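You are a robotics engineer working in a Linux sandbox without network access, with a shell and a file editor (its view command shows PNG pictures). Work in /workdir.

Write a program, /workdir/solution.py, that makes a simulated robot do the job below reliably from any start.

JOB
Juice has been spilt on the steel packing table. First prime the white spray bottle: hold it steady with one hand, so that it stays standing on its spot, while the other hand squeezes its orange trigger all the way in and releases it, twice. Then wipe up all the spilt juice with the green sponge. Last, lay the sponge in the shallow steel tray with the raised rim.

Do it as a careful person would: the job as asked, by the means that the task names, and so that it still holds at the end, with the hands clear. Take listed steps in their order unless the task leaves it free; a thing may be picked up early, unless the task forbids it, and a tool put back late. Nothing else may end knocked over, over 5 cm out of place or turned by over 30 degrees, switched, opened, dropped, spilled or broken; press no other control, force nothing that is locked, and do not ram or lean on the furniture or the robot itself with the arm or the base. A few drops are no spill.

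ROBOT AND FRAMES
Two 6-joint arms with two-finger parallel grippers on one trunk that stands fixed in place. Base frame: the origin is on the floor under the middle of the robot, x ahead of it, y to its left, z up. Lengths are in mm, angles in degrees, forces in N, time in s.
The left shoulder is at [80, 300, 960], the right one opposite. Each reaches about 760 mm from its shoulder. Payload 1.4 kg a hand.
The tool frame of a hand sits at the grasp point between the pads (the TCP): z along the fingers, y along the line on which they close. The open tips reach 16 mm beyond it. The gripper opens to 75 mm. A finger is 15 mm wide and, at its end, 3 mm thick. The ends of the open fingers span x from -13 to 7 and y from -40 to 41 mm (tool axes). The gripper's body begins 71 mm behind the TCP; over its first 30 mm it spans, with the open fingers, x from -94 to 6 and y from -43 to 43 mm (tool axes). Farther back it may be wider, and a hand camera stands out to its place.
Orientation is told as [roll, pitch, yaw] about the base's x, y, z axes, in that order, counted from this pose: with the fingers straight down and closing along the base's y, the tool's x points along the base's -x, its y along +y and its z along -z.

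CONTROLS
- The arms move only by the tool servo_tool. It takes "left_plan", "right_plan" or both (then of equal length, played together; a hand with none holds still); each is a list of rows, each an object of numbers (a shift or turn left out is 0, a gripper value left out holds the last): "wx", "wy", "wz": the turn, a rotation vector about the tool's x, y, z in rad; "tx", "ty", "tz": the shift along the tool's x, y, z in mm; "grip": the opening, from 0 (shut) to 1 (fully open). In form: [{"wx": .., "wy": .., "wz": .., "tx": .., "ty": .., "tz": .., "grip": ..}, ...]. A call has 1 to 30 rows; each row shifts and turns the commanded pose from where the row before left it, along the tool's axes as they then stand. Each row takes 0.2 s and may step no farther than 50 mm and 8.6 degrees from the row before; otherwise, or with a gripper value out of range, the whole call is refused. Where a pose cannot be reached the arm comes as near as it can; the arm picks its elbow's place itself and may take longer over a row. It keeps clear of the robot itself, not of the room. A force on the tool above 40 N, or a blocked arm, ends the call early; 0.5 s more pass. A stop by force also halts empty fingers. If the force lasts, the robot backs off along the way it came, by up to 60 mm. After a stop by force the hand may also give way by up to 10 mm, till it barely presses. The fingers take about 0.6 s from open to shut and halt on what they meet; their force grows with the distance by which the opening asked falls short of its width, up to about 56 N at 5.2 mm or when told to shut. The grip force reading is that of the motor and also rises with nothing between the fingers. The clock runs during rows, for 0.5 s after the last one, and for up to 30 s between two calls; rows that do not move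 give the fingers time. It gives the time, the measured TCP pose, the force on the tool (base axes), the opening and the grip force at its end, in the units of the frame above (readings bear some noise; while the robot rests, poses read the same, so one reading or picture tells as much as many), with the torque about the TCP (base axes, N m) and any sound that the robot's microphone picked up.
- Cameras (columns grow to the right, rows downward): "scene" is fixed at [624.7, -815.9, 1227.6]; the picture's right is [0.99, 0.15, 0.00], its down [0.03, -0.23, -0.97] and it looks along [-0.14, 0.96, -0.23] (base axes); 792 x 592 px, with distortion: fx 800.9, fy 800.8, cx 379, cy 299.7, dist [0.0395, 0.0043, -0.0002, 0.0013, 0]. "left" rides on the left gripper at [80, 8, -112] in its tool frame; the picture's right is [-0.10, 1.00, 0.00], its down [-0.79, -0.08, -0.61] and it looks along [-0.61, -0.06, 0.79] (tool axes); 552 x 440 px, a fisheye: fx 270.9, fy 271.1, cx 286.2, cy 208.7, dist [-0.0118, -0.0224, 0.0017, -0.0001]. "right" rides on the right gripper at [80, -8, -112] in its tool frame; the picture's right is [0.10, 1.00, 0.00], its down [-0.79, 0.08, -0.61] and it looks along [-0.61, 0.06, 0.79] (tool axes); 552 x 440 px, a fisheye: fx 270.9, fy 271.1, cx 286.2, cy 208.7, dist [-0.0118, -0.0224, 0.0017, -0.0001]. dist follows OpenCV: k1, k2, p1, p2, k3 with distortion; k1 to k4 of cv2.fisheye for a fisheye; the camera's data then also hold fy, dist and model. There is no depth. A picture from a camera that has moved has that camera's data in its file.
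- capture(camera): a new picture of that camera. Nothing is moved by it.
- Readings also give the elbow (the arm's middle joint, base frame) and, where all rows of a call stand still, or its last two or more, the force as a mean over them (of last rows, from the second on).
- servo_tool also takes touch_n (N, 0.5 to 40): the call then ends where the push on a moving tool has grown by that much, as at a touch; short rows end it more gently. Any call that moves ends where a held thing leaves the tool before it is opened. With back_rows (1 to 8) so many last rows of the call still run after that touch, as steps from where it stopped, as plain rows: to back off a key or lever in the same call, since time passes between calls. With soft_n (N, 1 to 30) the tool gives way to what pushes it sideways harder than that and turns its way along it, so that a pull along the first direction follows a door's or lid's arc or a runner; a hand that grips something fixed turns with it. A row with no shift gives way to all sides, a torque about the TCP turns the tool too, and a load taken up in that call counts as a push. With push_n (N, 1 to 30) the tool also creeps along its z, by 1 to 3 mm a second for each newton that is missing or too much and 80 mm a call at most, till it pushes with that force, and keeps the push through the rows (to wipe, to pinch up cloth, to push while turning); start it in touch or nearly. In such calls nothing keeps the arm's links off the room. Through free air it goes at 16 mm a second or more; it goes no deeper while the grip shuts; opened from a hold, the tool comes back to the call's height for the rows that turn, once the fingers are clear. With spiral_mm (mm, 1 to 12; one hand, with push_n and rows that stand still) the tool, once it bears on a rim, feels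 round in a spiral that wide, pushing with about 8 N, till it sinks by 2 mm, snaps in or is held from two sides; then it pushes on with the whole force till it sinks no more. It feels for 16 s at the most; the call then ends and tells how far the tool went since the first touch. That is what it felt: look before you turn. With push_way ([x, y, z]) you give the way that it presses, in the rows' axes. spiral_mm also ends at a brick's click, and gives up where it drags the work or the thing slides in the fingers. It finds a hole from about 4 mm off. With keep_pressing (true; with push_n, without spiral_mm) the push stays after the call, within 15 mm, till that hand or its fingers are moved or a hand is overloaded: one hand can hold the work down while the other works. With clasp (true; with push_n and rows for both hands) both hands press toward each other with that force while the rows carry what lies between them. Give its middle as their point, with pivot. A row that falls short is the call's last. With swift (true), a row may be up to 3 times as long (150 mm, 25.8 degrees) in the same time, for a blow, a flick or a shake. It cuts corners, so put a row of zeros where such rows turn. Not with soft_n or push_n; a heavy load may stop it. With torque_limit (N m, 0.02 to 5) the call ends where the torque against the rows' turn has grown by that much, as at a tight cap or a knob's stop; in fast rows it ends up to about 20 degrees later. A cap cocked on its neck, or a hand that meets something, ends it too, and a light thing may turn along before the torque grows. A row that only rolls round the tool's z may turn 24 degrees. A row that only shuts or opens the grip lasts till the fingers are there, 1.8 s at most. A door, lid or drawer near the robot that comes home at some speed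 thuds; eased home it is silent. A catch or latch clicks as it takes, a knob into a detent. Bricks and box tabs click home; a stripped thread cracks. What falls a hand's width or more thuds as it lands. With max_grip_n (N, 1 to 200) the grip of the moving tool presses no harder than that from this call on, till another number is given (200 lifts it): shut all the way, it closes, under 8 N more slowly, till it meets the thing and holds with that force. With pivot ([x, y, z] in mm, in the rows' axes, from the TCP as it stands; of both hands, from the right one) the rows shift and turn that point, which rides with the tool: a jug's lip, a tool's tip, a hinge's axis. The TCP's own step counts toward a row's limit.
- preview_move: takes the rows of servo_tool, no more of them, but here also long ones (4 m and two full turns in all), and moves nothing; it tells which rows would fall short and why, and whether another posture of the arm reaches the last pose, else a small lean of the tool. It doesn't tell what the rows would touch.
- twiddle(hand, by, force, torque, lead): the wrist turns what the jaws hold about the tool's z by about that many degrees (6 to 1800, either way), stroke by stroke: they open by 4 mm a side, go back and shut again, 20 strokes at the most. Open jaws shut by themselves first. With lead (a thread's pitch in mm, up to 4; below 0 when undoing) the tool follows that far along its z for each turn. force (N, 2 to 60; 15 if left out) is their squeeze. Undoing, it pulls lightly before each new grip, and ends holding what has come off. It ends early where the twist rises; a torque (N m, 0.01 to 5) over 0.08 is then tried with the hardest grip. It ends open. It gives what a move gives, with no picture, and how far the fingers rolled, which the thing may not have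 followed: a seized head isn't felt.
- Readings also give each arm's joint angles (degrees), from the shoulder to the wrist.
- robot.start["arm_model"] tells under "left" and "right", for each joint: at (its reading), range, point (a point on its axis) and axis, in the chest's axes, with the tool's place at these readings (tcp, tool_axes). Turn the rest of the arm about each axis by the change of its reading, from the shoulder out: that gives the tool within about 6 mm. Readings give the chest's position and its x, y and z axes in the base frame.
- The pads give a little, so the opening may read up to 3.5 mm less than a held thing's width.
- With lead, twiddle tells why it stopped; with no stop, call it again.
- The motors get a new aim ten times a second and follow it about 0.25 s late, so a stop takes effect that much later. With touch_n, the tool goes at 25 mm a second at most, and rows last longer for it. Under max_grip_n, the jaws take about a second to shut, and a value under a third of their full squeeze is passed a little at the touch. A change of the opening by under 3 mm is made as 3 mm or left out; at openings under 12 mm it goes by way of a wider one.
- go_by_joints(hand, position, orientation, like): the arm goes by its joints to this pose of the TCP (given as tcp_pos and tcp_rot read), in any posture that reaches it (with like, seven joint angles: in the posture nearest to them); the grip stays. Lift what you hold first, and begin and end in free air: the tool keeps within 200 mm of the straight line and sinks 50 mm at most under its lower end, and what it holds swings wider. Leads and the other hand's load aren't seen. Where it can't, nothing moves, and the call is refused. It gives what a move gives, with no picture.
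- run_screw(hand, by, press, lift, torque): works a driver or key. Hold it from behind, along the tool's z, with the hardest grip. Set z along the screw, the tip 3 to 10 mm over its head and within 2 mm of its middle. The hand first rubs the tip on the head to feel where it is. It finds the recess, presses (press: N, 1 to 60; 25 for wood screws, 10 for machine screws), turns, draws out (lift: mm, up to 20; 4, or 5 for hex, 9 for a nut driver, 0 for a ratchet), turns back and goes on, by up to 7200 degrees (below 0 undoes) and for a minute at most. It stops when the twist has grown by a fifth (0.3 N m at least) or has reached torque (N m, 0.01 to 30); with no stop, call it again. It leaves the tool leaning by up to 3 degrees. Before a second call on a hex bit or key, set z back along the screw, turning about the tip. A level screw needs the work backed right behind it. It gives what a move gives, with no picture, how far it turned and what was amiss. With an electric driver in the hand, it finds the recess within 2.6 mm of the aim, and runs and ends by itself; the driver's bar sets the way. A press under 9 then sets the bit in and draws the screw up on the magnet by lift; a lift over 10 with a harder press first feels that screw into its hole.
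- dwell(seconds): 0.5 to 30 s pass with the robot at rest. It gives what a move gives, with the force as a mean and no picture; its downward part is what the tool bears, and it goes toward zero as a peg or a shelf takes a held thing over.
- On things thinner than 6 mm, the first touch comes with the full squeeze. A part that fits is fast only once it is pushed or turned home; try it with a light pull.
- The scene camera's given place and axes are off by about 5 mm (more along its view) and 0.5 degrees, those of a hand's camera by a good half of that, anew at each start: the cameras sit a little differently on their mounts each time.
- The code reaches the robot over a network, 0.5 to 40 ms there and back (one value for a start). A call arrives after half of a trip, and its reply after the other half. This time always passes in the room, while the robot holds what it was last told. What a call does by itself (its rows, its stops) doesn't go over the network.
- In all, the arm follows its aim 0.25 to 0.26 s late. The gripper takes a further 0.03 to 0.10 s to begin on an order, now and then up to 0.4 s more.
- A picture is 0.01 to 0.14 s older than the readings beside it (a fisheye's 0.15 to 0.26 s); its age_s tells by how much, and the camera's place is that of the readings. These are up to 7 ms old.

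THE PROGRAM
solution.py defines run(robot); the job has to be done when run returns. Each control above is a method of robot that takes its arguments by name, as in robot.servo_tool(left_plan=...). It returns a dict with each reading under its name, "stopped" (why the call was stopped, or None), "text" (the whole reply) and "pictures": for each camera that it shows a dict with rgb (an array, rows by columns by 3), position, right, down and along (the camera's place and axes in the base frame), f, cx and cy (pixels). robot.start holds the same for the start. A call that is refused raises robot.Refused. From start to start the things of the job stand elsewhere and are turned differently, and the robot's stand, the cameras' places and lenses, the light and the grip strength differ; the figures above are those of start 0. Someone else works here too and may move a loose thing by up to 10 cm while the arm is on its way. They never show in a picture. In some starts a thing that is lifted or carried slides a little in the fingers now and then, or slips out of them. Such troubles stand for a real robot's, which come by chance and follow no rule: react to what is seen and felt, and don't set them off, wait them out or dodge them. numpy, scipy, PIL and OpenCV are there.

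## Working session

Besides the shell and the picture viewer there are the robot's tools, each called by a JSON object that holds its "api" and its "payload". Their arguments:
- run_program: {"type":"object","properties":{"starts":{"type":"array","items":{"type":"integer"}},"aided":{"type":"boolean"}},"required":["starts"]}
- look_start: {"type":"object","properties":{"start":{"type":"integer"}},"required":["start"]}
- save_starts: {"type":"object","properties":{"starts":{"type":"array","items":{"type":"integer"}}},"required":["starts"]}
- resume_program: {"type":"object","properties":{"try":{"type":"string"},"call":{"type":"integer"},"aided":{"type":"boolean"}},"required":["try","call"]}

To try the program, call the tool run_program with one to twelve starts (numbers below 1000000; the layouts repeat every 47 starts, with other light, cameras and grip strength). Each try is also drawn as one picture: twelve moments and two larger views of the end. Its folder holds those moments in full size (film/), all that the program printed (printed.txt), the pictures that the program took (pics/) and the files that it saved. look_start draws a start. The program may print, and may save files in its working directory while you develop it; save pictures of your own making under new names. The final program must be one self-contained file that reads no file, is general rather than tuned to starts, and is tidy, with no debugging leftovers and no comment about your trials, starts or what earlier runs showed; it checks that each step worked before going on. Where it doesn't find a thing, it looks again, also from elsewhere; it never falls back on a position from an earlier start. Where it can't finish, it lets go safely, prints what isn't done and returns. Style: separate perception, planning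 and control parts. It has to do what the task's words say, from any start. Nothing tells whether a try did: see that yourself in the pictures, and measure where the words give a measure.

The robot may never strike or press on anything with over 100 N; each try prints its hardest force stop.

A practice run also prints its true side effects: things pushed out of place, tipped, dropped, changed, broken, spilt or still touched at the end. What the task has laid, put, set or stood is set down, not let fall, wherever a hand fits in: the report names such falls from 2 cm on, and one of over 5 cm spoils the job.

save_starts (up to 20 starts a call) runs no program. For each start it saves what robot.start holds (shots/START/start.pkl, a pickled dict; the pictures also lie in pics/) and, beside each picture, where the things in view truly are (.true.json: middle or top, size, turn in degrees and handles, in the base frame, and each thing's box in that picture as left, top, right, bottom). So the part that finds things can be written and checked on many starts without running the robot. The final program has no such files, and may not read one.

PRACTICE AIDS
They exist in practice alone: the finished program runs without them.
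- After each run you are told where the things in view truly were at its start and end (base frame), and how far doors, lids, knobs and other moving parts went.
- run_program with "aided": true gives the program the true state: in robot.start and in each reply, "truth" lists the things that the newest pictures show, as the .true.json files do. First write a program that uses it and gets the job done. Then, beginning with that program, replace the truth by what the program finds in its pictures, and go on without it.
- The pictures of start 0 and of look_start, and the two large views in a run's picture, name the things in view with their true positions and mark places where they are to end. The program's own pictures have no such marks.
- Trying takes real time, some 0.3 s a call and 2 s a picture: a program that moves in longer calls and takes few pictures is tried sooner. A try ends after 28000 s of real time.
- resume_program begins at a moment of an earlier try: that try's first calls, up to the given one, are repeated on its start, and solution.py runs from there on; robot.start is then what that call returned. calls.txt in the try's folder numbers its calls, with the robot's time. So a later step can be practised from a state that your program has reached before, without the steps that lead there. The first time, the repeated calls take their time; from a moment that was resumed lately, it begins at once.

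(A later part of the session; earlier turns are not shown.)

```bash
cd /workdir && cat src/d_find.py
```

```text
# ----- finding the things anywhere on the table -----

def table_grid(step, height=0.0):
    """Points (rows along y, columns along x) that cover the part of the table within reach."""
    x, y = np.meshgrid(np.arange(*WORK_X, step), np.arange(*WORK_Y, step))
    return np.dstack([x, y, np.full(x.shape, TABLE_Z + height)])


def colour_at(view, colour, points):
    """How much of a colour the picture has at points in space; nan where it does not show them."""
    pixels = view.project(points)
    return np.where(view.shows(pixels), sample(view.colours[colour], pixels), np.nan)


def peaks(score, apart, least, count):
    """Row and column of the highest local maxima of a map."""
    found = np.argwhere((score == ndimage.maximum_filter(score, 2 * apart + 1)) & (score > least))
    return [tuple(cell) for cell in found[np.argsort(-score[tuple(found.T)])[:count]]]


def rough_poses(view, parts, spot, yaws, shifts):
    """For each yaw, the shift from spot at which the outline best divides the colours: (merit, pose)."""
    colours = np.array([part.colour for part in parts])
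    margin = 2.5 * np.linalg.norm(spot + shifts - view.eye, axis=1)[:, None, None] / view.focal[0]
    result = []
    for yaw in yaws:
        frame = upright(*spot, yaw)
        points, outward, owner = outline(parts, apply(inverse(frame), view.eye), 6.0)
        merit = 0
        for colour in np.unique(colours[owner]):
            own = colours[owner] == colour
            inner, outer = (colour_at(view, colour, apply(frame, points[own] + side * outward[own]) + shifts[:, None])
                            for side in (-margin, margin))
            merit += np.nan_to_num(np.clip((inner - outer) / 0.2, -0.3, 1), nan=0.3).sum(1) / math.sqrt(own.sum())
        result.append((merit.max(), shift(*shifts[merit.argmax()]) @ frame))
    return result


def refined(view, parts, rough, count, screens):
    """The fits that start from the best rough poses."""
    starts = [frame for _, frame in sorted(rough, key=lambda entry: -entry[0])[:count]]
    return [fit(view, parts, frame, doubt_about(view, frame), screens=screens) for frame in starts]


def fit_near(view, parts, guess, screens):
    """The fit of a shape that is within a centimetre or so of the guess."""
    colours = np.array([part.colour for part in parts])
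    points, outward, owner = outline(parts, apply(inverse(guess), view.eye), 4.0)
    points, outward = apply(guess, points), outward @ guess[:3, :3].T
    sight = points.mean(0) - view.eye
    margin = max(1.3, 1.5 * np.linalg.norm(sight) / view.focal[0])
    across, steps = unit(np.cross(sight, UP)), np.arange(-14, 15, 2)
    shifts = lattice(steps, steps, np.arange(-12, 13, 4)) @ np.array([across, unit(np.cross(across, sight)), unit(sight)])
    inner, outer = (view.project((points + side * outward)[:, None] + shifts) for side in (-margin, margin))
    merit = np.where(view.shows(outer), np.minimum(contrast(view, colours[owner], inner, outer) / 0.2, 1), 0.4)
    start = shift(*shifts[np.argmax(merit.mean(0) - (shifts ** 2).sum(1) / 60 ** 2)]) @ guess
    doubt = doubt_about(view, start, (4, 4, 0, 0, 0, 5), (4, 0.25))
    first = np.clip(4 * view.focal[0] / np.linalg.norm(sight), 4, 9)
    return fit(view, parts, start, doubt, np.geomspace(first, 2, 7).round(), screens)


def bottle_rating(sighting):
    return math.sqrt(sighting.share(WHITE_PARTS, 70) * sighting.share(ORANGE_PARTS, 18))


def search_bottle(view, screens):
    """Looks for the bearings of an orange collar on a white neck, then along them for the whole outline."""
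    angles = np.radians(bearing(view.frame[:3, 2]) + np.arange(-70, 70, 0.25))
    sights = np.column_stack([np.cos(angles), np.sin(angles), 0 * angles])
    ranges = np.geomspace(110, 800, 70)
    foot = np.r_[view.eye[:2], TABLE_Z]
    grid, across = foot + ranges[:, None, None] * sights, np.cross(sights, UP)

    def orange(side, height):
        return np.nan_to_num(np.clip(colour_at(view, "orange", grid + side * across + height * UP), 0, 0.7))

    collar = np.max([orange(-7, height) + orange(7, height) for height in (211, 220, 229)], 0) / 2
    beside = np.minimum(orange(-26, 216), orange(26, 216))
    below = np.mean([orange(0, height) for height in (190, 160, 125)], 0)
    rough = []
    for index, in peaks(ndimage.gaussian_filter(collar - 0.5 * beside - below, 2.0).max(0), 12, 0.08, 5):
        shifts = lattice(ranges - 350, (-5, 0, 5), (-4, 4)) @ np.array([sights[index], across[index], UP])
        rough += rough_poses(view, BOTTLE, foot + 350 * sights[index], range(0, 360, 20), shifts)
    return refined(view, BOTTLE, rough, 10, screens)


def search_by_colour(parts, height, yaws, span, view, screens):
    """Looks for a shape round the largest patches of its colour at that height above the table."""
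    grid = table_grid(5.0, height)
    patch = ndimage.gaussian_filter((colour_at(view, parts[0].colour, grid) > 0.2).astype(float), 6.0)
    steps = np.arange(-span, span + 1, 6)
    rough = [entry for cell in peaks(patch, 16, 0.2, 2)
             for entry in rough_poses(view, parts, grid[cell] - height * UP, yaws, lattice(steps, steps, (0,)))]
    return refined(view, parts, rough, 3, screens)


Shape = namedtuple("Shape", "parts search rating")
SHAPES = {
    "bottle": Shape(BOTTLE, search_bottle, bottle_rating),
    "sponge": Shape(SPONGE, partial(search_by_colour, SPONGE, 20, range(0, 180, 15), 12),
                    lambda sighting: sighting.share(least=50) ** 2),
    "sealer": Shape(SEALER, partial(search_by_colour, SEALER, 40, range(0, 360, 90), 150),
                    lambda sighting: 1.1 * sighting.share(least=120)),
}


def rim_support(view, frame):
    """How well the picture's edges run along all sides and corners of the rim of a tray at frame."""
    outward = TRAY_RIM_OUTWARD @ frame[:3, :3].T
    points = apply(frame, TRAY_RIM) + np.linspace(-7, 7, 8)[:, None, None, None] * outward
    across, along = (colour_at(view, "light", points + 1.5 * way) - colour_at(view, "light", points - 1.5 * way)
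                     for way in (outward, np.cross(outward, UP)))
    agreement = np.nan_to_num((across ** 2 - along ** 2) / (across ** 2 + along ** 2 + 0.01 ** 2), nan=0.05)
    return np.sqrt(np.maximum(agreement.mean((0, 2)), 0)).mean() ** 2


def search_tray(view):
    """The support of the likeliest pose of the tray, and that pose."""
    step = 2.0
    grid = table_grid(step, TRAY_SIZE[2])
    along_y, along_x = np.nan_to_num(np.gradient(colour_at(view, "light", grid)))
    grain = (along_x + 1j * along_y) ** 2
    grain /= np.abs(grain) + 0.007 ** 2
    frames = []
    for yaw in range(0, 180, 3):
        spin = np.exp(1j * math.radians(yaw))
        points, outward = (field.reshape(-1, 3) @ (spin, 1j * spin, 0) for field in (TRAY_RIM, TRAY_RIM_OUTWARD))
        pattern = np.zeros((141, 141), complex)
        for out in (-6, -4, 0, 4, 6):
            cells = (points + out * outward) / step + (70.5 + 70.5j)
            np.add.at(pattern, (cells.imag.astype(int), cells.real.astype(int)), outward ** 2 / 5 / len(points))
        match = sum(cv2.filter2D(np.float32(half(grain)), -1, np.float32(half(pattern))) for half in (np.real, np.imag))
        frames += [upright(*grid[cell][:2], TABLE_Z, yaw) for cell in peaks(match, 5, 0.1, 3)]
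    return max(((rim_support(view, frame), frame) for frame in frames), key=lambda entry: entry[0], default=(0, None))


def search_spill(view):
    """The points of the largest orange patch that has bare steel all round it."""
    grid = table_grid(2.0)
    orange, light = colour_at(view, "orange", grid), colour_at(view, "light", grid)
    patches = ndimage.label(orange > 0.28)[0]
    sizes = np.bincount(patches.ravel())[1:]
    for label in np.argsort(-sizes)[:(sizes > 100).sum()] + 1:
        patch = patches == label
        away = ndimage.distance_transform_edt(~patch)
        ring = (away > 3) & (away < 8)
        steel = (np.abs(orange[ring]) < 0.22) & (np.abs(light[ring] - np.median(light[patch]) + 0.25) < 0.45)
        if steel.mean() > 0.85 and 0.33 < np.median(orange[patch]) < 0.7:
            return grid[patch]
    return np.zeros((0, 3))


def juice_near(view, spill, screens):
    """The points on or near the spill where the picture shows juice, and which of the spill's it shows."""
    grid = table_grid(2.0)
    covered = view.hidden.copy()
    for part, frame in screens:
        cv2.fillConvexPoly(covered, cv2.convexHull(view.project(apply(frame, part.corners)).astype(np.int32)), 1)
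    covered = cv2.dilate(covered, np.ones((7, 7), np.uint8))
    shown, shown_spill = (sample(covered, view.project(points), cv2.INTER_NEAREST, 1) == 0 for points in (grid, spill))
    pixels = view.project(grid)
    rises = []
    for colour, zero in (("orange", -0.5), ("light", 3.8)):
        level = sample(view.colours[colour], pixels)
        rises.append(level - zero - cv2.medianBlur(np.uint8(np.clip((level - zero) * 150, 0, 255)), 21) / 150)
    wet = shown & ((sample(view.colours["orange"], pixels) > 0.33) | (rises[0] > 0.07) & (rises[1] > -0.02))
    points = grid[ndimage.binary_opening(wet, np.ones((2, 2)))]
    return points[cdist(points, spill[::3]).min(1) < 14], shown_spill


# ----- keeping track of the arms and the things -----

class Estimate:
    """A Kalman filter over what the motors' readings miss (joint offsets, and a slip of the hand that
    changes with posture) and over the places of the things (x, y, yaw)."""

    OFFSETS = {"left": slice(0, 6), "right": slice(6, 12)}
    SLIP = {"left": slice(12, 18), "right": slice(18, 24)}
    PLACE = {"bottle": slice(24, 27), "sponge": slice(27, 30), "sealer": slice(30, 33), "tray": slice(33, 36)}
    SLIP_SPREAD = np.repeat([3.5, math.radians(0.4)], 3)

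    def __init__(self):
        self.state, self.covariance = np.zeros(36), np.eye(36)
        self.known, self.last_look = set(), {}
        for hand in HANDS:
            rest = solve(hand, pose(FINGERS_DOWN, (310, SIDE[hand] * TURRET_Y, 900)))[0]
            drift = slope(lambda offsets: forward(hand, rest + offsets)[0][:3, 3], np.zeros(6))
            information = np.diag(np.radians([1.5, 8, 2, 8, 6, 3]) ** -2.0) + drift.T @ drift / 4.0 ** 2
            self.state[self.OFFSETS[hand]] = np.radians([0, 0.5, 0.5, 0, 0, 0])
            self.covariance[self.OFFSETS[hand], self.OFFSETS[hand]] = np.linalg.inv(information)
            self.covariance[self.SLIP[hand], self.SLIP[hand]] = np.diag(self.SLIP_SPREAD ** 2)

    def offsets(self, hand):
        return self.state[self.OFFSETS[hand]]

    def tool(self, hand, joints, state=None):
        """The true pose of a hand whose motors read joints."""
        state = self.state if state is None else state
        return nudged(forward(hand, joints + state[self.OFFSETS[hand]])[0], state[self.SLIP[hand]])

    def reading(self, hand, tool):
        """The joints that the motors read when the hand truly is at tool."""
        return solve(hand, nudged(tool, -self.state[self.SLIP[hand]]))[0] - self.offsets(hand)

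    def place(self, name, state=None):
        x, y, yaw = (self.state if state is None else state)[self.PLACE[name]]
        return upright(x, y, TABLE_Z, yaw)

    def put(self, name, frame, spread=(50.0, 50.0, 30.0)):
        """Forgets where a thing was, and takes it to be near frame."""
        own = self.PLACE[name]
        self.state[own] = *frame[:2, 3], bearing(frame[:3, 0])
        self.covariance[own, :] = self.covariance[:, own] = 0
        self.covariance[own, own] = np.diag(np.square(spread))
        self.known.add(name)

    def move(self, name, frame, spread):
        """Takes a thing to have been moved to frame, give or take spread (mm and degrees)."""
        own = self.PLACE[name]
        self.state[own] = *frame[:2, 3], bearing(frame[:3, 0])
        self.covariance[own, own] += spread ** 2 * np.eye(3)

    def update(self, misfit, noise, gate=math.inf):
        """Takes in that misfit(state) is zero, unless that is more than gate deviations from what is known."""
        value, rate = misfit(self.state), slope(misfit, self.state)
        weight = np.linalg.inv(rate @ self.covariance @ rate.T + noise)
        if value @ weight @ value > gate ** 2:
            return False
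        gain = self.covariance @ rate.T @ weight
        self.state -= gain @ value
        self.covariance -= gain @ rate @ self.covariance
        self.covariance = (self.covariance + self.covariance.T) / 2
        return True

    def orient(self, hand, joints, view):
        """Takes in the straight edges of a new picture."""
        slip = self.SLIP[hand]
        kept = math.exp(-np.linalg.norm(joints - self.last_look.get(hand, joints)))
        self.state[slip] *= kept
        self.covariance[slip, :] *= kept
        self.covariance[:, slip] *= kept
        self.covariance[slip, slip] += np.diag((1.02 - kept ** 2) * self.SLIP_SPREAD ** 2)
        self.last_look[hand] = joints
        rate = slope(lambda state: difference(view.camera(state), view.frame)[3:], self.state)
        doubt = np.degrees(np.sqrt(np.diag(rate @ self.covariance @ rate.T)))
        vector, information = square_up(view, np.clip(1.5 * doubt, 0.7, 4.0))
        noise = np.linalg.inv(information + np.eye(3)) + math.radians(0.15) ** 2 * np.eye(3)
        self.update(lambda state: difference(view.camera(state), view.frame)[3:] - vector, noise, 6.0)
        view.frame = view.camera()

    def observe(self, name, view, sighting):
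        """Takes in a sighting of a thing; tells whether the thing stood where it was thought to."""
        seen = inverse(view.frame) @ sighting.frame
        if name == "sponge" and gap(self.place(name), sighting.frame)[1] > 90:
            seen = seen @ upright(0, 0, 0, 180)
        sight = np.r_[0.01 * (sighting.frame[:3, 3] - view.eye), 0, 0, 0]
        noise = 4 * sighting.covariance + np.outer(sight, sight) + np.diag([0.3, 0.3, 0.3, 0.003, 0.003, 0.01]) ** 2

        def misfit(state):
            return difference(self.place(name, state), view.camera(state) @ seen)

        stayed = name in self.known and self.update(misfit, noise, 5.0)
        if not stayed:
            self.put(name, view.frame @ seen)
            self.update(misfit, noise)
        view.frame = view.camera()
        return stayed


class Eyes:
    """Takes pictures with the hands' cameras and feeds what they show to the estimate."""

    FAIR, GOOD = 0.48, 0.58

    def __init__(self, arms):
        self.arms, self.estimate = arms, arms.estimate
        self.mounts = {hand: [] for hand in HANDS}
        self.spill = np.zeros((0, 3))

    def look(self, hand):
        arms, joints = self.arms, self.arms.joints(hand)
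        picture = arms.robot.capture(camera=hand)["pictures"][hand]
        if len(self.mounts[hand]) < 3 and arms.opening(hand) > FULL_OPENING - 1:
            self.mounts[hand].append(camera_mount(picture, arms.read_pose(hand)))
        view = View(picture)
        given = (inverse(arms.read_pose(hand)) @ view.frame, 0.4)
        mount = max(self.mounts[hand] + [given], key=lambda entry: entry[1])[0]
        view.camera = lambda state=None: self.estimate.tool(hand, joints, state) @ mount
        view.frame = view.camera()
        for arm in HANDS:
            centres, radii = arms.balls(arm)
            view.hide(centres, radii + (3 if arm == hand else 8))
        self.estimate.orient(hand, joints, view)
        return view

    def screens(self, name):
        return [(part, self.estimate.place(other)) for other in SHAPES
                if other != name and other in self.estimate.known for part in SHAPES[other].parts]

    def track(self, name, view):
        """Looks for a thing where it is thought to be; tells whether it is there."""
        shape, guess = SHAPES[name], self.estimate.place(name)
        sighting = fit_near(view, shape.parts, guess, self.screens(name))
        LOG("track", name, round(sighting.share(least=50), 2), sighting.shown.sum(), difference(sighting.frame, guess) * [1, 1, 1, 57, 57, 57])
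        return sighting.share(least=50) > self.FAIR and self.estimate.observe(name, view, sighting)

    def find(self, name, views):
        """Looks for a thing anywhere in the pictures; tells whether it was found."""
        for view in views:
            view.frame = view.camera()
        return {"tray": self.find_tray, "spill": self.find_spill}.get(name, partial(self.find_shape, name))(views)

    def find_tray(self, views):
        support, frame = max(map(search_tray, views), key=lambda entry: entry[0])
        LOG("tray", support, frame[:2, 3], bearing(frame[:3, 0]))
        if support > 0.42:
            self.estimate.put("tray", frame)
        return support > 0.42

    def find_spill(self, views):
        for points in sorted(map(search_spill, views), key=len, reverse=True):
            if len(points) and all(np.mean(colour_at(view, "orange", points) < 0.2) < 0.4 for view in views):
                self.spill = points
                LOG("spill", len(points), points.min(0), points.max(0))
                return True
        return False

    def find_shape(self, name, views):
        shape, screens = SHAPES[name], self.screens(name)
        choices = []
        for view in views:
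            for found in sorted(shape.search(view, screens), key=shape.rating)[-4:]:
                sightings = [found if other is view else
                             fit(other, shape.parts, found.frame,
                                 9 * found.covariance + doubt_about(other, found.frame, (2, 2, 0, 0, 0, 3)), screens=screens)
                             for other in views]
                choices.append(sorted(zip(map(shape.rating, sightings), views, sightings), key=lambda entry: -entry[0]))
        best = max(choices, key=lambda choice: sum(entry[0] for entry in choice), default=[])
        good = [entry for entry in best if entry[0] > self.GOOD]
        LOG("find", name, [round(entry[0], 2) for entry in best])
        for _, view, sighting in good:
            self.estimate.observe(name, view, sighting)
        return bool(good)
```

```bash
cd /workdir && cat src/c_vision.py; cat dev/logger.py; cat build.sh; cat dev/sum.sh; cat dev/t7.py
```

```text
# =============================================================================
# PERCEPTION
# =============================================================================

class View:
    """One picture of a hand's fisheye camera, the camera's pose and what the robot hides in it."""

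    def __init__(self, picture):
        self.rgb = np.ascontiguousarray(np.asarray(picture["rgb"])[..., :3])
        self.size = np.array(self.rgb.shape[1::-1])
        self.focal = np.array([picture["f"], picture["fy"]], float)
        self.centre = np.array([picture["cx"], picture["cy"]], float)
        self.lens = np.asarray(picture["dist"], float)[:4]
        axes = np.column_stack([picture["right"], picture["down"], picture["along"]])
        self.frame = pose(Rotation.from_matrix(axes).as_matrix(), picture["position"])
        rows, columns = np.indices(self.rgb.shape[:2])
        self.hidden = (np.hypot(columns - self.centre[0], rows - self.centre[1]) > 1.03 * self.focal[0]).astype(np.uint8)
        self.colours = colour_maps(self.rgb)

    @property
    def eye(self):
        return self.frame[:3, 3]

    def project(self, points):
        local = (np.asarray(points, float) - self.eye) @ self.frame[:3, :3]
        radius = np.hypot(local[..., 0], local[..., 1]) + 1e-9
        angle = np.minimum(np.arctan2(radius, local[..., 2]), 1.6)
        bent = angle * np.polyval(np.r_[self.lens[::-1], 1.0], angle * angle)
        return local[..., :2] * (bent / radius)[..., None] * self.focal + self.centre

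    def rays(self, pixels):
        flat = ((np.asarray(pixels, float) - self.centre) / self.focal).reshape(-1, 1, 2)
        flat = cv2.fisheye.undistortPoints(flat, np.eye(3), self.lens)
        return unit(np.column_stack([flat[:, 0], np.ones(len(flat))])) @ self.frame[:3, :3].T

    def on_level(self, pixels, z):
        """Where the pixels' rays meet the level plane at z; far away for rays that do not descend."""
        rays = self.rays(pixels)
        return self.eye + rays * ((z - self.eye[2]) / np.minimum(rays[:, 2], -1e-4))[:, None]

    def shows(self, pixels):
        return sample(self.hidden, pixels, cv2.INTER_NEAREST, outside=1) == 0

    def hide(self, centres, radii):
        """Marks the balls' images as hidden."""
        offsets = centres - self.eye
        distance = np.linalg.norm(offsets, axis=1)
        ahead = (offsets @ self.frame[:3, 2] > 0.3 * distance) & (distance > radii + 40)
        if not ahead.any():
            return
        first = unit(np.cross(offsets[ahead], self.frame[:3, 0]))
        second = unit(np.cross(offsets[ahead], first))
        ring = oval(0, 1, 1, count=12)
        rims = ring[:, 0, None] * first[:, None] + ring[:, 1, None] * second[:, None]
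        for rim in self.project(centres[ahead, None] + radii[ahead, None, None] * rims):
            cv2.fillPoly(self.hidden, [rim.round().astype(np.int32)], 1)


def sample(image, pixels, how=cv2.INTER_LINEAR, outside=None):
    """The image's values at pixels (..., 2)."""
    pixels = np.asarray(pixels, np.float32)
    if pixels.size == 0:
        return np.zeros(pixels.shape[:-1] + image.shape[2:], image.dtype)
    grid = np.ascontiguousarray(pixels.reshape((-1,) + pixels.shape[-2:]))
    border = cv2.BORDER_REPLICATE if outside is None else cv2.BORDER_CONSTANT
    values = cv2.remap(image, grid, None, how, borderMode=border, borderValue=outside or 0)
    return values.reshape(pixels.shape[:-1] + image.shape[2:])


def colour_maps(rgb):
    """How much each pixel has of each named colour, with the camera's cast taken out."""
    image = cv2.GaussianBlur(rgb.astype(np.float32), (0, 0), 0.7)
    top, bottom = image.max(2), image.min(2)
    grey = (top > 50) & (top < 240) & (top - bottom < 0.3 * top)
    if grey.sum() > 500:
        shares = image[grey] / image[grey].mean(1, keepdims=True)
        image /= np.median(shares, axis=0)
    red, green, blue = np.moveaxis(image, -1, 0)
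    light = image.mean(2)
    return {"orange": (2 * red - 1.5 * green - 0.5 * blue) / (red + 60),
            "green": (2 * green - 1.4 * red - 0.6 * blue) / (green + 30) - np.maximum(blue - green, 0) / 15,
            "blue": (blue - red) / (blue + 30) - np.maximum(green - blue, 0) / 40,
            "white": np.log(blue + 40),
            "dark": -0.6 * np.log(image.max(2) + 40),
            "light": np.log(light + 20),
            "any": np.log(image + 40)}


# ----- the room's straight edges tell how a camera is truly turned -----

def straight_edges(view):
    """Straight edges in a picture, as the rays through their two ends."""
    focal, half = 0.9 * view.focal[0], (0.75 * view.size).astype(int)
    x, y = np.meshgrid(np.arange(-half[0], half[0]), np.arange(-half[1], half[1]))
    pixels = view.project(apply(view.frame, np.dstack([x, y, np.full(x.shape, focal)])))
    grey = cv2.createCLAHE(2.0, (4, 4)).apply(cv2.cvtColor(view.rgb, cv2.COLOR_RGB2GRAY))
    found = cv2.createLineSegmentDetector().detect(sample(grey, pixels))[0]
    if found is None:
        return np.zeros((0, 2, 3))
    ends = found.reshape(-1, 2, 2) - half
    ends = unit(np.dstack([ends, np.full(ends.shape[:2], focal)])) @ view.frame[:3, :3].T
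    along = ends[:, :1] + np.linspace(0.05, 0.95, 7)[:, None] * (ends[:, 1:] - ends[:, :1])
    seen = view.shows(view.project(view.eye + along)).mean(1) > 0.7
    return ends[seen & (np.linalg.norm(ends[:, 0] - ends[:, 1], axis=1) * view.focal[0] > 12)]


def square_up(view, doubt):
    """The turn (a rotation vector) that lines the picture's edges up with the room's axes, and its
    information matrix. doubt is how far off the camera may be about each axis, in degrees."""
    ends = straight_edges(view)
    if len(ends) < 8:
        return np.zeros(3), np.zeros((3, 3))
    length = np.linalg.norm(ends[:, 0] - ends[:, 1], axis=1) * view.focal[0]
    normal, middle = unit(np.cross(ends[:, 0], ends[:, 1])), unit(ends.sum(1))
    noise = np.hypot(0.003, 0.45 / length)[:, None]
    prior = np.diag(1 / np.radians(np.broadcast_to(doubt, 3)) ** 2)

    def misfit(axes):
        lever = np.sqrt(np.maximum(1 - (middle @ axes) ** 2, 0.05))
        return normal @ axes / lever, lever

    steps = [np.radians(np.linspace(-2, 2, 15) * d) for d in np.broadcast_to(doubt, 3)]
    tries = np.stack(np.meshgrid(*steps), -1).reshape(-1, 3)
    error = np.abs(misfit(turn(-tries))[0]).min(-1)
    support = np.exp(-0.5 * error ** 2 / (noise[:, 0] ** 2 + 0.012 ** 2)) @ np.sqrt(length / 30)
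    vector = tries[np.argmax(support - 0.5 * (tries @ prior * tries).sum(1))]
    information = np.zeros((3, 3))
    for slack in (0.012, 0.008, 0.005, 0.003, 0.0, 0.0, 0.0):
        axes = turn(-vector)
        error, lever = misfit(axes)
        weight = np.exp(-0.5 * error ** 2 / (4 * noise ** 2 + slack ** 2)) / noise ** 2
        weight *= np.abs(error) <= np.abs(error).min(1, keepdims=True)
        slope = np.cross(normal[:, None], axes.T[None]) / lever[..., None]
        information = np.einsum("ea,eai,eaj->ij", weight, slope, slope)
        pull = np.einsum("ea,eai->i", weight * error, slope) + prior @ vector
        vector = vector - np.linalg.solve(information + prior, pull)
    return vector, information


# ----- fitting a shape's outline to the pictures -----

def outline(parts, eye, spacing, screens=()):
    """Points on the visible outlines of the parts as seen from eye, the outward direction at each
    and the index of its part. Screens are further parts that may hide them."""
    points, outward, owner = [], [], []
    for index, part in enumerate(parts):
        sight = unit(part.corners.mean(0) - eye)
        first = unit(np.cross(sight, (0.1, 0.2, 1.0)))
        rays = part.corners - eye
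        flat = rays @ np.column_stack([first, np.cross(sight, first)]) / np.maximum(rays @ sight, 1.0)[:, None]
        ring = part.corners[cv2.convexHull(flat.astype(np.float32) * 1000, returnPoints=False)[:, 0]]
        edges = np.roll(ring, -1, 0) - ring
        normals = np.cross(edges, unit(ring - eye))
        ends = np.r_[0, np.cumsum(np.linalg.norm(normals, axis=1))]
        marks = np.arange(spacing / 2, ends[-1], spacing)
        edge = np.searchsorted(ends, marks) - 1
        points.append(ring[edge] + edges[edge] * ((marks - ends[edge]) / np.diff(ends)[edge])[:, None])
        side = np.sign(((points[-1] - part.corners.mean(0)) * normals[edge]).sum(1))
        outward.append(unit(normals[edge]) * side[:, None])
        owner.append(np.full(len(marks), index))
    points, outward, owner = np.vstack(points), np.vstack(outward), np.concatenate(owner)
    colours = np.array([part.colour for part in parts])[owner]
    keep = np.ones(len(points), bool)
    for index, part in enumerate(parts):
        covered = part.entry(eye, points - outward - eye) < 0.995
        merged = np.isfinite(part.entry(eye, points + 1.5 * outward - eye)) & (
            (colours == part.colour) | (colours == "white"))
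        keep &= (owner == index) | ~(covered | merged)
    for screen, frame in screens:
        origin = apply(frame, eye)
        keep &= screen.entry(origin, apply(frame, points) - origin) > 1
    return points[keep], outward[keep], owner[keep]


def contrast(view, colours, inner, outer):
    """How clearly the picture changes from pixels inner to pixels outer (outline points, n, 2). A loss of
    the outline's own colour counts in full, any other change in part."""
    own = np.zeros(inner.shape[:2], np.float32)
    for colour in np.unique(colours):
        which = colours == colour
        own[which] = sample(view.colours[colour], inner[which]) - sample(view.colours[colour], outer[which])
    change = np.abs(sample(view.colours["any"], inner) - sample(view.colours["any"], outer)).max(-1)
    return np.maximum(own, np.minimum(ANY * change, CAP))


ANY, CAP = 0.4, 0.12


def nearest_edges(view, pixels, normals, colours, reach):
    """For each outline point, how far along its normal its colour ends, and how sharply."""
    steps = np.arange(-reach, reach + 0.01, 0.5)
    lines = pixels[:, None] + steps[:, None] * normals[:, None]
    drop = contrast(view, colours, lines - normals[:, None], lines + normals[:, None]) * view.shows(lines)
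    peak = (drop[:, 1:-1] >= drop[:, :-2]) & (drop[:, 1:-1] > drop[:, 2:])
    merit = np.where(peak, np.minimum(drop[:, 1:-1], 0.3) * np.exp(-0.8 * (steps[1:-1] / reach) ** 2), 0)
    row, best = np.arange(len(drop)), merit.argmax(1) + 1
    before, at, after = drop[row, best - 1], drop[row, best], drop[row, best + 1]
    offset = steps[best] + np.clip(0.25 * (before - after) / np.minimum(before - 2 * at + after, -1e-6), -0.5, 0.5)
    return offset, np.where(merit.max(1) > 0, at, 0)


class Sighting:
    """A shape fitted to a picture: its pose, that pose's covariance, and for each of its parts how
    many outline points the picture shows and how many of them lie on an edge."""

    def __init__(self, frame, covariance, shown, matched):
        self.frame, self.covariance, self.shown, self.matched = frame, covariance, shown, matched

    def share(self, parts=slice(None), least=20):
        return self.matched[parts].sum() / max(self.shown[parts].sum(), least)


def doubt_about(view, frame, thing=(20, 20, 0, 0, 0, 15), camera=(5, 0.3)):
    """The covariance of a thing's pose as seen from a camera, if the thing may be off so far along and
    about the base's axes, and the camera so far in place and turn (mm, degrees)."""
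    lever = np.eye(6)
    lever[:3, 3:] = np.cross(np.eye(3), frame[:3, 3] - view.eye).T
    camera = np.repeat([camera[0], math.radians(camera[1])], 3)
    return lever * camera ** 2 @ lever.T + np.diag(np.r_[thing[:3], np.radians(thing[3:])] ** 2)


def fit(view, parts, guess, doubt, reaches=(8, 6, 4, 3, 2, 2), screens=()):
    """Lays a shape's outline on the edges of a picture, from a guess with the covariance doubt.
    Screens are pairs of a part and its pose that may hide the shape."""
    colours = np.array([part.colour for part in parts])
    names = np.unique(colours)
    prior = np.eye(6 + len(names)) / 0.4 ** 2
    prior[:6, :6] = np.linalg.inv(doubt)
    state = np.zeros(len(prior))
    for reach in reaches:
        frame = nudged(guess, state[:6])
        eye = apply(inverse(frame), view.eye)
        spacing = np.clip(2.5 * np.linalg.norm(eye - parts[-1].corners[0]) / view.focal[0], 1.5, 5.0)
        points, outward, owner = outline(parts, eye, spacing, [(s, inverse(f) @ frame) for s, f in screens])
        points, outward = apply(frame, points), outward @ frame[:3, :3].T
        seen = view.shows(view.project(points))
        points, outward, owner = points[seen], outward[seen], owner[seen]
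        pixels = view.project(points)
        tangent = unit(view.project(points + 0.1 * np.cross(outward, unit(points - view.eye))) - pixels)
        normals = unit(view.project(points + 0.1 * outward) - pixels)
        normals = unit(normals - tangent * (normals * tangent).sum(1, keepdims=True))
        offset, sharpness = nearest_edges(view, pixels, normals, colours[owner], reach)
        rate = np.column_stack([((view.project(points + 0.1 * axis) - pixels) * normals).sum(1) * 10
                                for axis in np.eye(3)])
        swell = (colours[owner][:, None] == names).astype(float)
        slope = np.hstack([rate, np.cross(points - frame[:3, 3], rate), swell])
        error, weight = offset - swell @ state[6:], np.clip((sharpness - 0.02) / 0.06, 0, 1)
        step = np.zeros(len(state))
        for scale in (reach, 0.5 * reach, 0.3 * reach, 0.3 * reach):
            trust = 0.5 * weight / (1 + ((error - slope @ step) / max(scale, 0.8)) ** 2) ** 2
            information = slope.T * trust @ slope + prior
            step = np.linalg.solve(information, slope.T @ (trust * error) - prior @ state)
        state += step
    close = np.abs(error - slope @ step) < np.maximum(0.8 * np.linalg.norm(rate, axis=1), 1.0)
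    matched = np.bincount(owner, weight * close, len(parts))
    return Sighting(nudged(guess, state[:6]), np.linalg.inv(information)[:6, :6],
                    np.bincount(owner, minlength=len(parts)), matched)


def camera_mount(picture, tool):
    """The camera's pose on its hand, from the look of the open fingers, and how well they fit."""
    view = View(picture)
    view.frame = inverse(tool) @ view.frame
    view.hidden[round(view.centre[1] + 0.17 * view.focal[1]):] = 1
    doubt = doubt_about(view, pose(), np.zeros(6), (2.5, 0.3))
    fingers = fit(view, OPEN_FINGERS, pose(), doubt, (16, 12, 8, 6, 4, 3, 2))
    return inverse(fingers.frame) @ view.frame, fingers.share()

import pickle as _pickle, time as _time
class _Log:
    def __init__(s, robot):
        s._r = robot; s.start = robot.start; s.Refused = robot.Refused; s.log = [("start", {}, robot.start)]
    def __getattr__(s, name):
        f = getattr(s._r, name)
        def g(**kw):
            r = f(**kw); s.log.append((name, kw, r)); return r
        return g
    def dump(s):
        _pickle.dump([(a, b, dict(c)) for a, b, c in s.log], open("log.pkl", "wb"))
_inner_run = run
def run(robot):
    global _LOG
    _LOG = r = _Log(robot)
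    try: _inner_run(r)
    finally:
        r.dump(); print("cpu", round(_time.process_time(), 1), "calls", len(r.log))
_LINES=[]
def LOG(*a):
    np.set_printoptions(precision=1,suppress=True,linewidth=200,legacy='1.25')
    open("log.txt","a").write("%d %.0fs "%(len(_LOG.log)-1,[r for _,_,r in _LOG.log if "time_s" in r][-1]["time_s"])+" ".join(str(round(x,2)) if isinstance(x,float) else str(x) for x in a)+"\n")
_VIEWS=[]
_look0=Eyes.look
def _look(s,hand):
    v=_look0(s,hand);e=s.estimate
    _VIEWS.append(dict(call=len(_LOG.log)-1,hand=hand,frame=v.frame.copy(),hidden=np.packbits(v.hidden),places={n:e.place(n) for n in e.known},tools={h:s.arms.tool(h) for h in HANDS},state=e.state.copy(),spill=s.spill))
    _pickle.dump(_VIEWS,open("views.pkl","wb"))
    return v
Eyes.look=_look
def DESC(T): z=T[:3,2];return 'az%d dip%d r%d z%d'%(round(bearing(z)),round(-np.degrees(np.arcsin(z[2]))),round(np.degrees(abs(np.arcsin(T[2,1])))),T[2,3])
def TRUTH(tag,hand):
    if "truth" not in _LOG.start: return
    T={t['name']:t for t in _LOG.capture(camera=hand)["truth"]};o=[]
    b=T.get('spray bottle');t=T.get('third spray bottle trigger');g=T.get('sponge')
    if 'sponge' in tag:
        if g:o+=[np.array(g['centre']),g.get('top_z')]
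    else:
        if b:o+=[np.array(b['centre']),'yaw',b.get('yaw'),'tilt',b.get('tilt'),'foot',b['foot_top_z'][0]]
        if t:o+=['trig',t['now']]
    LOG("TRUTH",tag,*o)
#!/bin/sh
# build.sh [prime|wipe]
cd /workdir && cat src/*.py dev/logger.py > solution.py
[ "$1" = prime ] && echo "Wiper.wipe = Wiper.put_away = lambda s: None" >> solution.py
[ "$1" = wipe ] && echo "Primer.prime = lambda s: s.worker.survey(['bottle'], BOTTLE_VIEWS)" >> solution.py
python3 -m py_compile solution.py && wc -l solution.py
#!/bin/sh
# usage: sum.sh run pattern
for d in /workdir/runs/$1*; do echo "== $(basename $d)"; grep -E "$2" $d/log.txt | cut -c1-${3:-135}; done
from lib import *
import time,os
from multiprocessing import Pool
def desc(T): z=T[:3,2];return 'az%d dip%d r%d z%d'%(round(bearing(z)),round(-np.degrees(np.arcsin(z[2]))),round(np.degrees(abs(np.arcsin(T[2,1])))),T[2,3])
def job(s):
    G=truth(s);g=lattice(np.arange(-50,50,2),np.arange(-35,35,2),(0,));sp=G['sealer'][:3,3]+[-185,-42,0]+g[np.hypot(g[:,0]/52,g[:,1]/38)<1];sc=Scene(G,{h:np.zeros(6) for h in HANDS},sp);t=time.time();R=np.random.default_rng(int(os.environ.get('SEED',0)))
    o='%d d%d '%(s,np.hypot(*(G['bottle'][:2,3]-[60,-300])))
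    try:
        p=plan_priming(sc,G['bottle'],R)
        o+='%.1f %s H[%s] S[%s] %s'%(p.cost,p.holder[0],desc(p.hold.tool),desc(p.squeeze.tool),err(p.stand,G['bottle'])[[0,1,5]].round() if max(gap(p.stand,G['bottle']))>1 else '')
        if max(gap(p.stand,G['bottle']))>1:
            h,g=plan_carry(sc,p.stand);o+=' C%s[%s]'%(h[0],desc(g.tool))
    except Setback as e: o+=' !!'+str(e)
    return o+' %.0fs'%(time.time()-t)
if __name__=='__main__':
  for n in ('bottle','head','trigger','sponge','sealer','tray'):field(n)
  print(len(squeeze_grasps().cost),len(hold_grasps().cost))
  S=[int(a) for a in sys.argv[1:]] or sorted(range(47),key=lambda s:np.hypot(*(truth(s)['bottle'][:2,3]-[60,-300])))
  with Pool(2) as P:
    for o in P.imap(job,S):print(o,flush=True)
```

```bash
cd /workdir/dev && export OMP_NUM_THREADS=1 OPENBLAS_NUM_THREADS=1 && cat lib.py && timeout 560 python3 t7.py 1 12 15 22 39 42 41 24 26 30 33 34
```

```text
import sys,glob as _g
for _f in sorted(_g.glob('/workdir/src/[a-z]_*.py')): exec(compile(open(_f).read(),_f,'exec'))
from util import load,pics,snum,save,tile,allstarts,pickle,glob,rect,grid
np.set_printoptions(precision=1,suppress=True,linewidth=200)
def rd(r,h): return pose(Rotation.from_euler('xyz',r[h+'_tcp_rot'],degrees=True).as_matrix()@FINGERS_DOWN,r[h+'_tcp_pos'])
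def rq(r,h): return np.radians(np.delete(r[h+'_joint angles'],2))
def mkview(c,p,r):
    v=View(p)
    for h in HANDS:
        C,R=arm_balls(h,rq(r,h),r[h+'_width']);v.hide(C,R+(4 if h==c else 18))
    return v
def truth(s):
    d,T=load(s%47);b=T['spray bottle'];c=T['sponge']['centre'];t=T['shallow steel tray'];a=T['third spray bottle trigger']['axis']
    return dict(bottle=upright(*b['centre'][:2],900,bearing(a)-90)@shift(x=-2.2),sponge=upright(c[0],c[1],900,20),tray=upright(*t['centre'][:2],900,t['yaw']),sealer=upright(c[0]+283,c[1]-107,900,90))
def draw(v,items,sc=3,pad=25,box=None):
    im=cv2.resize(v.rgb,None,fx=sc,fy=sc,interpolation=cv2.INTER_CUBIC);A=[]
    for parts,F in items:
        P,_,o=outline(parts,apply(inverse(F),v.eye),max(1.2,2*np.linalg.norm(apply(F,parts[-1].corners[0])-v.eye)/v.focal[0]));px=v.project(apply(F,P));px=px[v.shows(px)];A.append(px)
        for x,y in px: cv2.circle(im,(int(round((x+.5)*sc-.5)),int(round((y+.5)*sc-.5))),1,(0,255,255) if parts[0].colour not in('blue','green') else (255,0,255),-1)
    A=np.vstack(A)
    if len(A) and pad is not None:
        lo=np.maximum(A.min(0)-pad,0).astype(int)*sc;hi=(A.max(0)+pad).astype(int)*sc;im=im[lo[1]:hi[1],lo[0]:hi[0]]
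    return im[::-1,::-1]
def err(F,G): return np.r_[F[:3,3]-G[:3,3],np.degrees(turn_vector(F[:3,:3]@G[:3,:3].T))]
def jac(h,q):
    T=forward(h,q)[0];return np.array([err(forward(h,q+1e-4*e)[0],T) for e in np.eye(6)]).T/np.degrees(1e-4)
def calview(c,p,r):
    v=mkview(c,p,r);w,I=square_up(v,np.eye(3),4. if c!='scene' else .6)
    if c=='scene': v.frame=pose(turn(w)@v.frame[:3,:3],v.eye);v.doubt=(6,.2);return v
    q=rq(r,c);T=forward(c,q)[0];M=inverse(T)@v.frame;dq=np.zeros(6)
    for i in range(3):
        e=np.degrees(turn_vector(turn(w)@T[:3,:3]@forward(c,q+dq)[0][:3,:3].T));dq[3:]+=np.radians(np.linalg.solve(jac(c,q+dq)[3:,3:],e))
    v.tool=forward(c,q+dq)[0];v.frame=v.tool@M;v.doubt=(6,.3);v.dq=dq;return v
def fitsz(im,w,h):
    s=min(w/im.shape[1],h/im.shape[0]);return cv2.resize(im,None,fx=s,fy=s,interpolation=cv2.INTER_AREA)
def LOG(*a): print(*a)
def views(run):
    run=run if '/' in run else glob.glob('/workdir/runs/'+run+'*')[0]
    L=pickle.load(open(run+'/log.pkl','rb'));out=[]
    for d in pickle.load(open(run+'/views.pkl','rb')):
        v=View(L[d['call']][2]['pictures'][d['hand']]);v.frame=d['frame'];v.hidden=np.unpackbits(d['hidden'])[:v.hidden.size].reshape(v.hidden.shape);v.d=d;v.call=d['call'];v.hand=d['hand'];v.places=d['places'];v.run=run;out.append(v)
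    return out
183 1814
1 d917 2.7 r H[az0 dip0 r0 z135] S[az-97 dip-16 r0 z202] [-140.  -48.   30.] Cl[az-10 dip-12 r0 z253] 2s
12 d818 2.7 l H[az0 dip12 r0 z106] S[az90 dip-8 r12 z204] [-100.  -24.  -45.] Cl[az0 dip0 r0 z255] 7s
15 d905 2.3 l H[az-180 dip12 r0 z256] S[az-90 dip-16 r0 z202] [-160.  -60.  -45.] Cl[az-180 dip-24 r0 z251] 10s
22 d915 2.4 r H[az0 dip0 r0 z135] S[az-97 dip-16 r0 z202] [-140.  -48.   15.] Cl[az-20 dip-12 r0 z253] 3s
39 d923 2.5 r H[az0 dip0 r0 z135] S[az-97 dip-8 r0 z198] [-120.  -80.   45.] Cl[az0 dip0 r0 z135] 3s
42 d899 2.2 r H[az0 dip0 r0 z135] S[az-97 dip-16 r0 z202] [-140.  -24.   45.] Cl[az-10 dip-12 r0 z253] 3s
41 d861 2.6 l H[az-180 dip24 r0 z258] S[az-97 dip-16 r0 z202] [-100.  -60.    0.] Cl[az-180 dip0 r0 z150] 7s
24 d795 3.1 r H[az0 dip0 r0 z135] S[az-90 dip-8 r0 z201] [-16.  -8. -15.] Cl[az-90 dip0 r0 z165] 1s
26 d835 7.5 r H[az-10 dip0 r0 z120] S[az-97 dip-8 r0 z198] [-32. -24. -30.] Cl[az-90 dip0 r0 z165] 2s
30 d803 10.1 r H[az-170 dip0 r0 z120] S[az90 dip-16 r6 z200] [-16.   0. -45.] Cl[az100 dip0 r0 z165] 4s
33 d816 9.1 r H[az-170 dip0 r0 z120] S[az90 dip-8 r12 z204] [-16. -16. -15.] Cl[az100 dip0 r0 z165] 3s
34 d782 4.6 r H[az-10 dip0 r0 z135] S[az-97 dip0 r12 z204] [ -8.  -8. -30.] Cl[az-80 dip0 r0 z165] 2s
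```

```bash
cd /workdir && ls runs | tail -20; ls runs/016_start142 runs/016_start142/film; cat dev/lay.py | head -40
```

```text
013_start143
013_start144
013_start146
013_start147
013_start150
013_start152
013_start154
013_start160
014_start144
014_start146
014_start150
014_start154
015_start135
015_start142
015_start144
015_start154
016_start142
016_start144
016_start160
016_start73
runs/016_start142:
calls.txt
film
film.png
log.pkl
log.txt
pics
printed.txt
solution.py
views.pkl

runs/016_start142/film:
00_0s.png
01_40s.png
02_63s.png
03_82s.png
04_110s.png
05_130s.png
06_162s.png
07_199s.png
08_247s.png
09_291s.png
10_363s.png
11_413s.png
from lib import *
o=[]
for s in range(47):
    G=truth(s);b=G['bottle'];p=b[:2,3]
    o.append((np.hypot(*(p-[60,-300])),'%d: dR%d dL%d yaw%d rel%s'%(s,np.hypot(*(p-[60,-300])),np.hypot(*(p-[60,300])),bearing(b[:3,0]),(b-G['sealer'])[:2,3].round().astype(int))))
print(' | '.join(x for _,x in sorted(o)))
```

```bash
cd /workdir && dev/sum.sh 016_start142 "carry|hold|TRUTH|SETBACK|stop" 170 | head -70; dev/sum.sh 016_start73 "carry|hold|TRUTH|SETBACK|stop" 170 | head -40; dev/sum.sh 015_start135 "carry|hold|TRUTH|SETBACK|stop" 170 | head -50
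```

```text
== 016_start142
10 21s carry left az-10 dip0 r0 z120 [-140.   -48.    29.8]
37 68s hold 49.3 50.1 27.8
44 78s servo stop left stopped in row 3 (left hand): the held thing left the tool; the commanded pose is now the measured one []
52 88s TRUTH carried [ 833.  211. 1036.] yaw -175.0 tilt 3 foot 899.0 trig -0.0
52 88s SETBACK priming the bottle the bottle is not in the hand
58 99s carry left az-10 dip0 r0 z120 [-146.1  -42.1   30.2]
83 135s hold 49.3 50.7 29.2
93 149s servo stop left stopped in row 3 (left hand): the held thing left the tool; the commanded pose is now the measured one []
95 153s servo stop left stopped in row 3 (left hand): the force on the tool passed its limit at 63 N (the readings are from after the stop); the commanded pose is now the
97 154s TRUTH carried [ 833.  203. 1037.] yaw -179.0 tilt 3 foot 899.0 trig -0.0
97 154s SETBACK priming the bottle the bottle is not in the hand
103 166s carry left az0 dip0 r0 z135 [-147.5  -48.1   59.7]
127 204s hold 41.53 45.0 29.6
135 213s servo stop left stopped in row 3 (left hand): the held thing left the tool; the commanded pose is now the measured one []
140 220s TRUTH carried [ 823.  210. 1038.] yaw 162.0 tilt 5 foot 898.0 trig -0.0
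140 220s SETBACK priming the bottle the bottle is not in the hand
146 232s carry left az0 dip0 r0 z135 [-142.7  -48.7   58.1]
173 276s hold 43.65 46.8 30.1
188 292s TRUTH carried [ 812.  210. 1048.] yaw 162.0 tilt 2 foot 911.0 trig -0.0
191 295s TRUTH carried [ 794.  219. 1048.] yaw 162.0 tilt 2 foot 911.0 trig -0.0
192 297s servo stop left stopped in row 4 (left hand): the held thing left the tool; the commanded pose is now the measured one []
192 297s SETBACK priming the bottle row 1 steps farther than a row can; nothing moved
194 302s TRUTH lowered bottle [ 771.  232. 1037.] yaw 164.0 tilt 4 foot 898.0 trig -0.0
201 314s carry left az0 dip0 r0 z135 [-100.7  -69.3   54.4]
230 357s hold 44.33 48.3 30.5
243 371s TRUTH carried [ 778.  232. 1043.] yaw 164.0 tilt 3 foot 906.0 trig -0.0
245 372s TRUTH carried [ 768.  235. 1044.] yaw 163.0 tilt 2 foot 906.0 trig -0.0
246 375s servo stop left stopped in row 9 (left hand): the arm was blocked; the commanded pose is now the measured one []
247 375s TRUTH carried [ 761.  272. 1034.] yaw 179.0 tilt 2 foot 898.0 trig -0.0
247 375s SETBACK priming the bottle the bottle is not in the hand
261 413s SETBACK priming the bottle not found: bottle
== 016_start73
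10 21s carry left az-90 dip0 r0 z165 [-32.  -16.  -29.8]
41 70s hold 48.16 47.4 26.6
48 78s servo stop left stopped in row 3 (left hand): the held thing left the tool; the commanded pose is now the measured one []
52 82s TRUTH carried [ 773.  165. 1037.] yaw -103.0 tilt 9 foot 899.0 trig -0.0
52 82s SETBACK priming the bottle the bottle is not in the hand
58 92s carry left az-90 dip0 r0 z165 [-13.  -23.6 -10.5]
79 128s hold 48.16 47.7 26.1
90 140s TRUTH carried [ 741.  171. 1035.] yaw -121.0 tilt 1 foot 900.0 trig -0.0
91 142s servo stop left stopped in row 4 (left hand): the held thing left the tool; the commanded pose is now the measured one []
95 145s TRUTH carried [ 738.  170. 1035.] yaw -119.0 tilt 0 foot 900.0 trig -0.0
95 145s SETBACK priming the bottle the bottle is not in the hand
101 155s carry left az-90 dip0 r0 z165 [ -8.7 -22.2 -15.1]
122 190s hold 48.16 45.9 25.9
134 204s servo stop left stopped in row 2 (left hand): the held thing left the tool; the commanded pose is now the measured one []
136 205s TRUTH carried [ 734.  170. 1035.] yaw -113.0 tilt 1 foot 900.0 trig -0.0
136 205s SETBACK priming the bottle the bottle is not in the hand
142 216s carry left az-90 dip0 r0 z165 [ -4.  -23.2 -20.6]
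164 251s hold 48.16 46.5 27.8
171 260s servo stop left stopped in row 3 (left hand): the held thing left the tool; the commanded pose is now the measured one []
173 262s servo stop left stopped in row 3 (left hand): the held thing left the tool; the commanded pose is now the measured one []
174 262s TRUTH carried [ 761.  159. 1036.] yaw -101.0 tilt 14 foot 898.0 trig -0.0
174 262s SETBACK priming the bottle the bottle is not in the hand
180 272s carry left az-90 dip0 r0 z165 [-37.2 -11.4 -34.4]
183 289s SETBACK priming the bottle the bottle is not where it was
187 300s SETBACK priming the bottle no way was found for both hands to get at the bottle
== 015_start135
10 22s carry left az-180 dip-12 r0 z181 [-100.  -60.    0.]
27 62s hold 30.05 30.6 30.3
36 71s TRUTH carried [ 712.  260. 1040.] yaw -27.0 tilt 1 foot 904.0 trig -0.0
40 74s TRUTH carried [ 700.  253. 1036.] yaw -27.0 tilt 1 foot 900.0 trig -0.0
43 76s TRUTH carried [ 692.  250. 1038.] yaw -27.0 tilt 1 foot 903.0 trig -0.0
45 78s TRUTH carried [ 684.  244. 1038.] yaw -27.0 tilt 1 foot 902.0 trig -0.0
47 79s TRUTH carried [ 673.  238. 1038.] yaw -27.0 tilt 1 foot 902.0 trig -0.0
49 80s TRUTH carried [ 664.  231. 1037.] yaw -27.0 tilt 1 foot 901.0 trig -0.0
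51 81s TRUTH carried [ 655.  228. 1038.] yaw -27.0 tilt 1 foot 902.0 trig -0.0
53 82s TRUTH carried [ 644.  219. 1038.] yaw -27.0 tilt 1 foot 902.0 trig -0.0
55 83s TRUTH carried [ 636.  213. 1037.] yaw -27.0 tilt 1 foot 901.0 trig -0.0
57 84s TRUTH carried [ 625.  206. 1038.] yaw -27.0 tilt 1 foot 902.0 trig -0.0
61 87s TRUTH carried [ 616.  200. 1045.] yaw -27.0 tilt 1 foot 909.0 trig -0.0
63 92s TRUTH lowered bottle [ 618.  197. 1035.] yaw -28.0 tilt 1 foot 899.0 trig -0.0
67 97s TRUTH released [ 618.  200. 1035.] yaw -27.0 tilt 0 foot 900.0 trig -0.0
91 137s hold 24.8 23.9 19.8
115 165s servo stop right stopped in row 1 (right hand): the held thing left the tool; the commanded pose is now the measured one []
118 167s TRUTH squeezed [ 617.  200. 1035.] yaw -27.0 tilt 0 foot 900.0 trig 20.0
126 174s servo stop right stopped in row 1 (right hand): the held thing left the tool; the commanded pose is now the measured one []
129 177s TRUTH squeezed [ 617.  199. 1035.] yaw -28.0 tilt 0 foot 900.0 trig 20.0
137 190s TRUTH lowered bottle [ 618.  200. 1035.] yaw -27.0 tilt 0 foot 900.0 trig -0.0
144 200s carry left az-180 dip-12 r0 z181 [80.9 59.1 -7.1]
171 238s hold 30.05 31.5 30.2
179 246s TRUTH carried [ 618.  200. 1039.] yaw -28.0 tilt 1 foot 903.0 trig -0.0
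181 247s TRUTH carried [ 628.  203. 1045.] yaw -29.0 tilt 2 foot 907.0 trig -0.0
183 248s TRUTH carried [ 638.  212. 1048.] yaw -30.0 tilt 3 foot 911.0 trig -0.0
185 249s TRUTH carried [ 646.  217. 1051.] yaw -30.0 tilt 2 foot 914.0 trig -0.0
187 250s TRUTH carried [ 655.  224. 1052.] yaw -32.0 tilt 2 foot 915.0 trig -0.0
190 252s TRUTH carried [ 667.  230. 1051.] yaw -32.0 tilt 2 foot 914.0 trig -0.0
192 254s TRUTH carried [ 674.  239. 1052.] yaw -33.0 tilt 2 foot 915.0 trig -0.0
197 258s TRUTH carried [ 682.  243. 1054.] yaw -34.0 tilt 2 foot 917.0 trig -0.0
202 262s TRUTH carried [ 691.  252. 1057.] yaw -35.0 tilt 2 foot 920.0 trig -0.0
205 264s TRUTH carried [ 703.  256. 1058.] yaw -36.0 tilt 2 foot 922.0 trig -0.0
207 268s TRUTH lowered bottle [ 705.  259. 1036.] yaw -36.0 tilt 5 foot 899.0 trig -0.0
211 272s TRUTH released [ 696.  251. 1035.] yaw -36.0 tilt 0 foot 900.0 trig -0.0
```

```bash
cd /workdir/dev && python3 lay.py
```

```text
29: dR666 dL641 yaw-51 rel[-72  55] | 36: dR667 dL580 yaw-160 rel[-112  118] | 37: dR684 dL610 yaw-120 rel[-134  107] | 27: dR685 dL564 yaw178 rel[-116   53] | 7: dR685 dL592 yaw-1 rel[-95  76] | 16: dR688 dL595 yaw-19 rel[-142   77] | 4: dR693 dL495 yaw-68 rel[-169  124] | 2: dR695 dL571 yaw-169 rel[-157  158] | 25: dR697 dL523 yaw120 rel[-144  154] | 46: dR698 dL573 yaw95 rel[-155  110] | 18: dR699 dL566 yaw-70 rel[-160  168] | 28: dR702 dL518 yaw18 rel[-147  164] | 40: dR704 dL589 yaw-148 rel[-90 100] | 32: dR710 dL561 yaw-160 rel[-160  186] | 43: dR717 dL610 yaw60 rel[-120  145] | 23: dR718 dL533 yaw-18 rel[-130  170] | 14: dR719 dL550 yaw-94 rel[-166  105] | 17: dR723 dL682 yaw107 rel[-68  75] | 6: dR727 dL592 yaw7 rel[-130  126] | 45: dR728 dL551 yaw-10 rel[-163  166] | 20: dR733 dL539 yaw-174 rel[-172  182] | 44: dR733 dL578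 yaw-151 rel[-139  146] | 3: dR735 dL610 yaw39 rel[-64 118] | 11: dR735 dL590 yaw-103 rel[-129  138] | 10: dR736 dL579 yaw34 rel[-88  99] | 31: dR741 dL601 yaw-53 rel[-118  184] | 38: dR748 dL591 yaw177 rel[-75 152] | 21: dR755 dL559 yaw13 rel[-150  191] | 8: dR761 dL611 yaw126 rel[-55  98] | 0: dR765 dL660 yaw119 rel[-66  52] | 9: dR768 dL721 yaw-171 rel[-73  85] | 13: dR771 dL619 yaw95 rel[-146  153] | 19: dR777 dL598 yaw-13 rel[-162  183] | 5: dR781 dL612 yaw-33 rel[-150  123] | 35: dR781 dL644 yaw81 rel[-73 140] | 34: dR782 dL665 yaw89 rel[-57  68] | 24: dR795 dL648 yaw53 rel[-66 153] | 30: dR803 dL713 yaw-106 rel[-64  41] | 33: dR816 dL678 yaw-135 rel[-86 149] | 12: dR818 dL652 yaw-22 rel[ 42 181] | 26: dR835 dL705 yaw75 rel[-61 144] | 41: dR861 dL655 yaw153 rel[-49 188] | 42: dR899 dL767 yaw0 rel[ 56 160] | 15: dR905 dL770 yaw-169 rel[ 59 166] | 22: dR915 dL761 yaw21 rel[ 54 191] | 1: dR917 dL763 yaw8 rel[ 56 193] | 39: dR923 dL731 yaw-9 rel[ 28 192]
```

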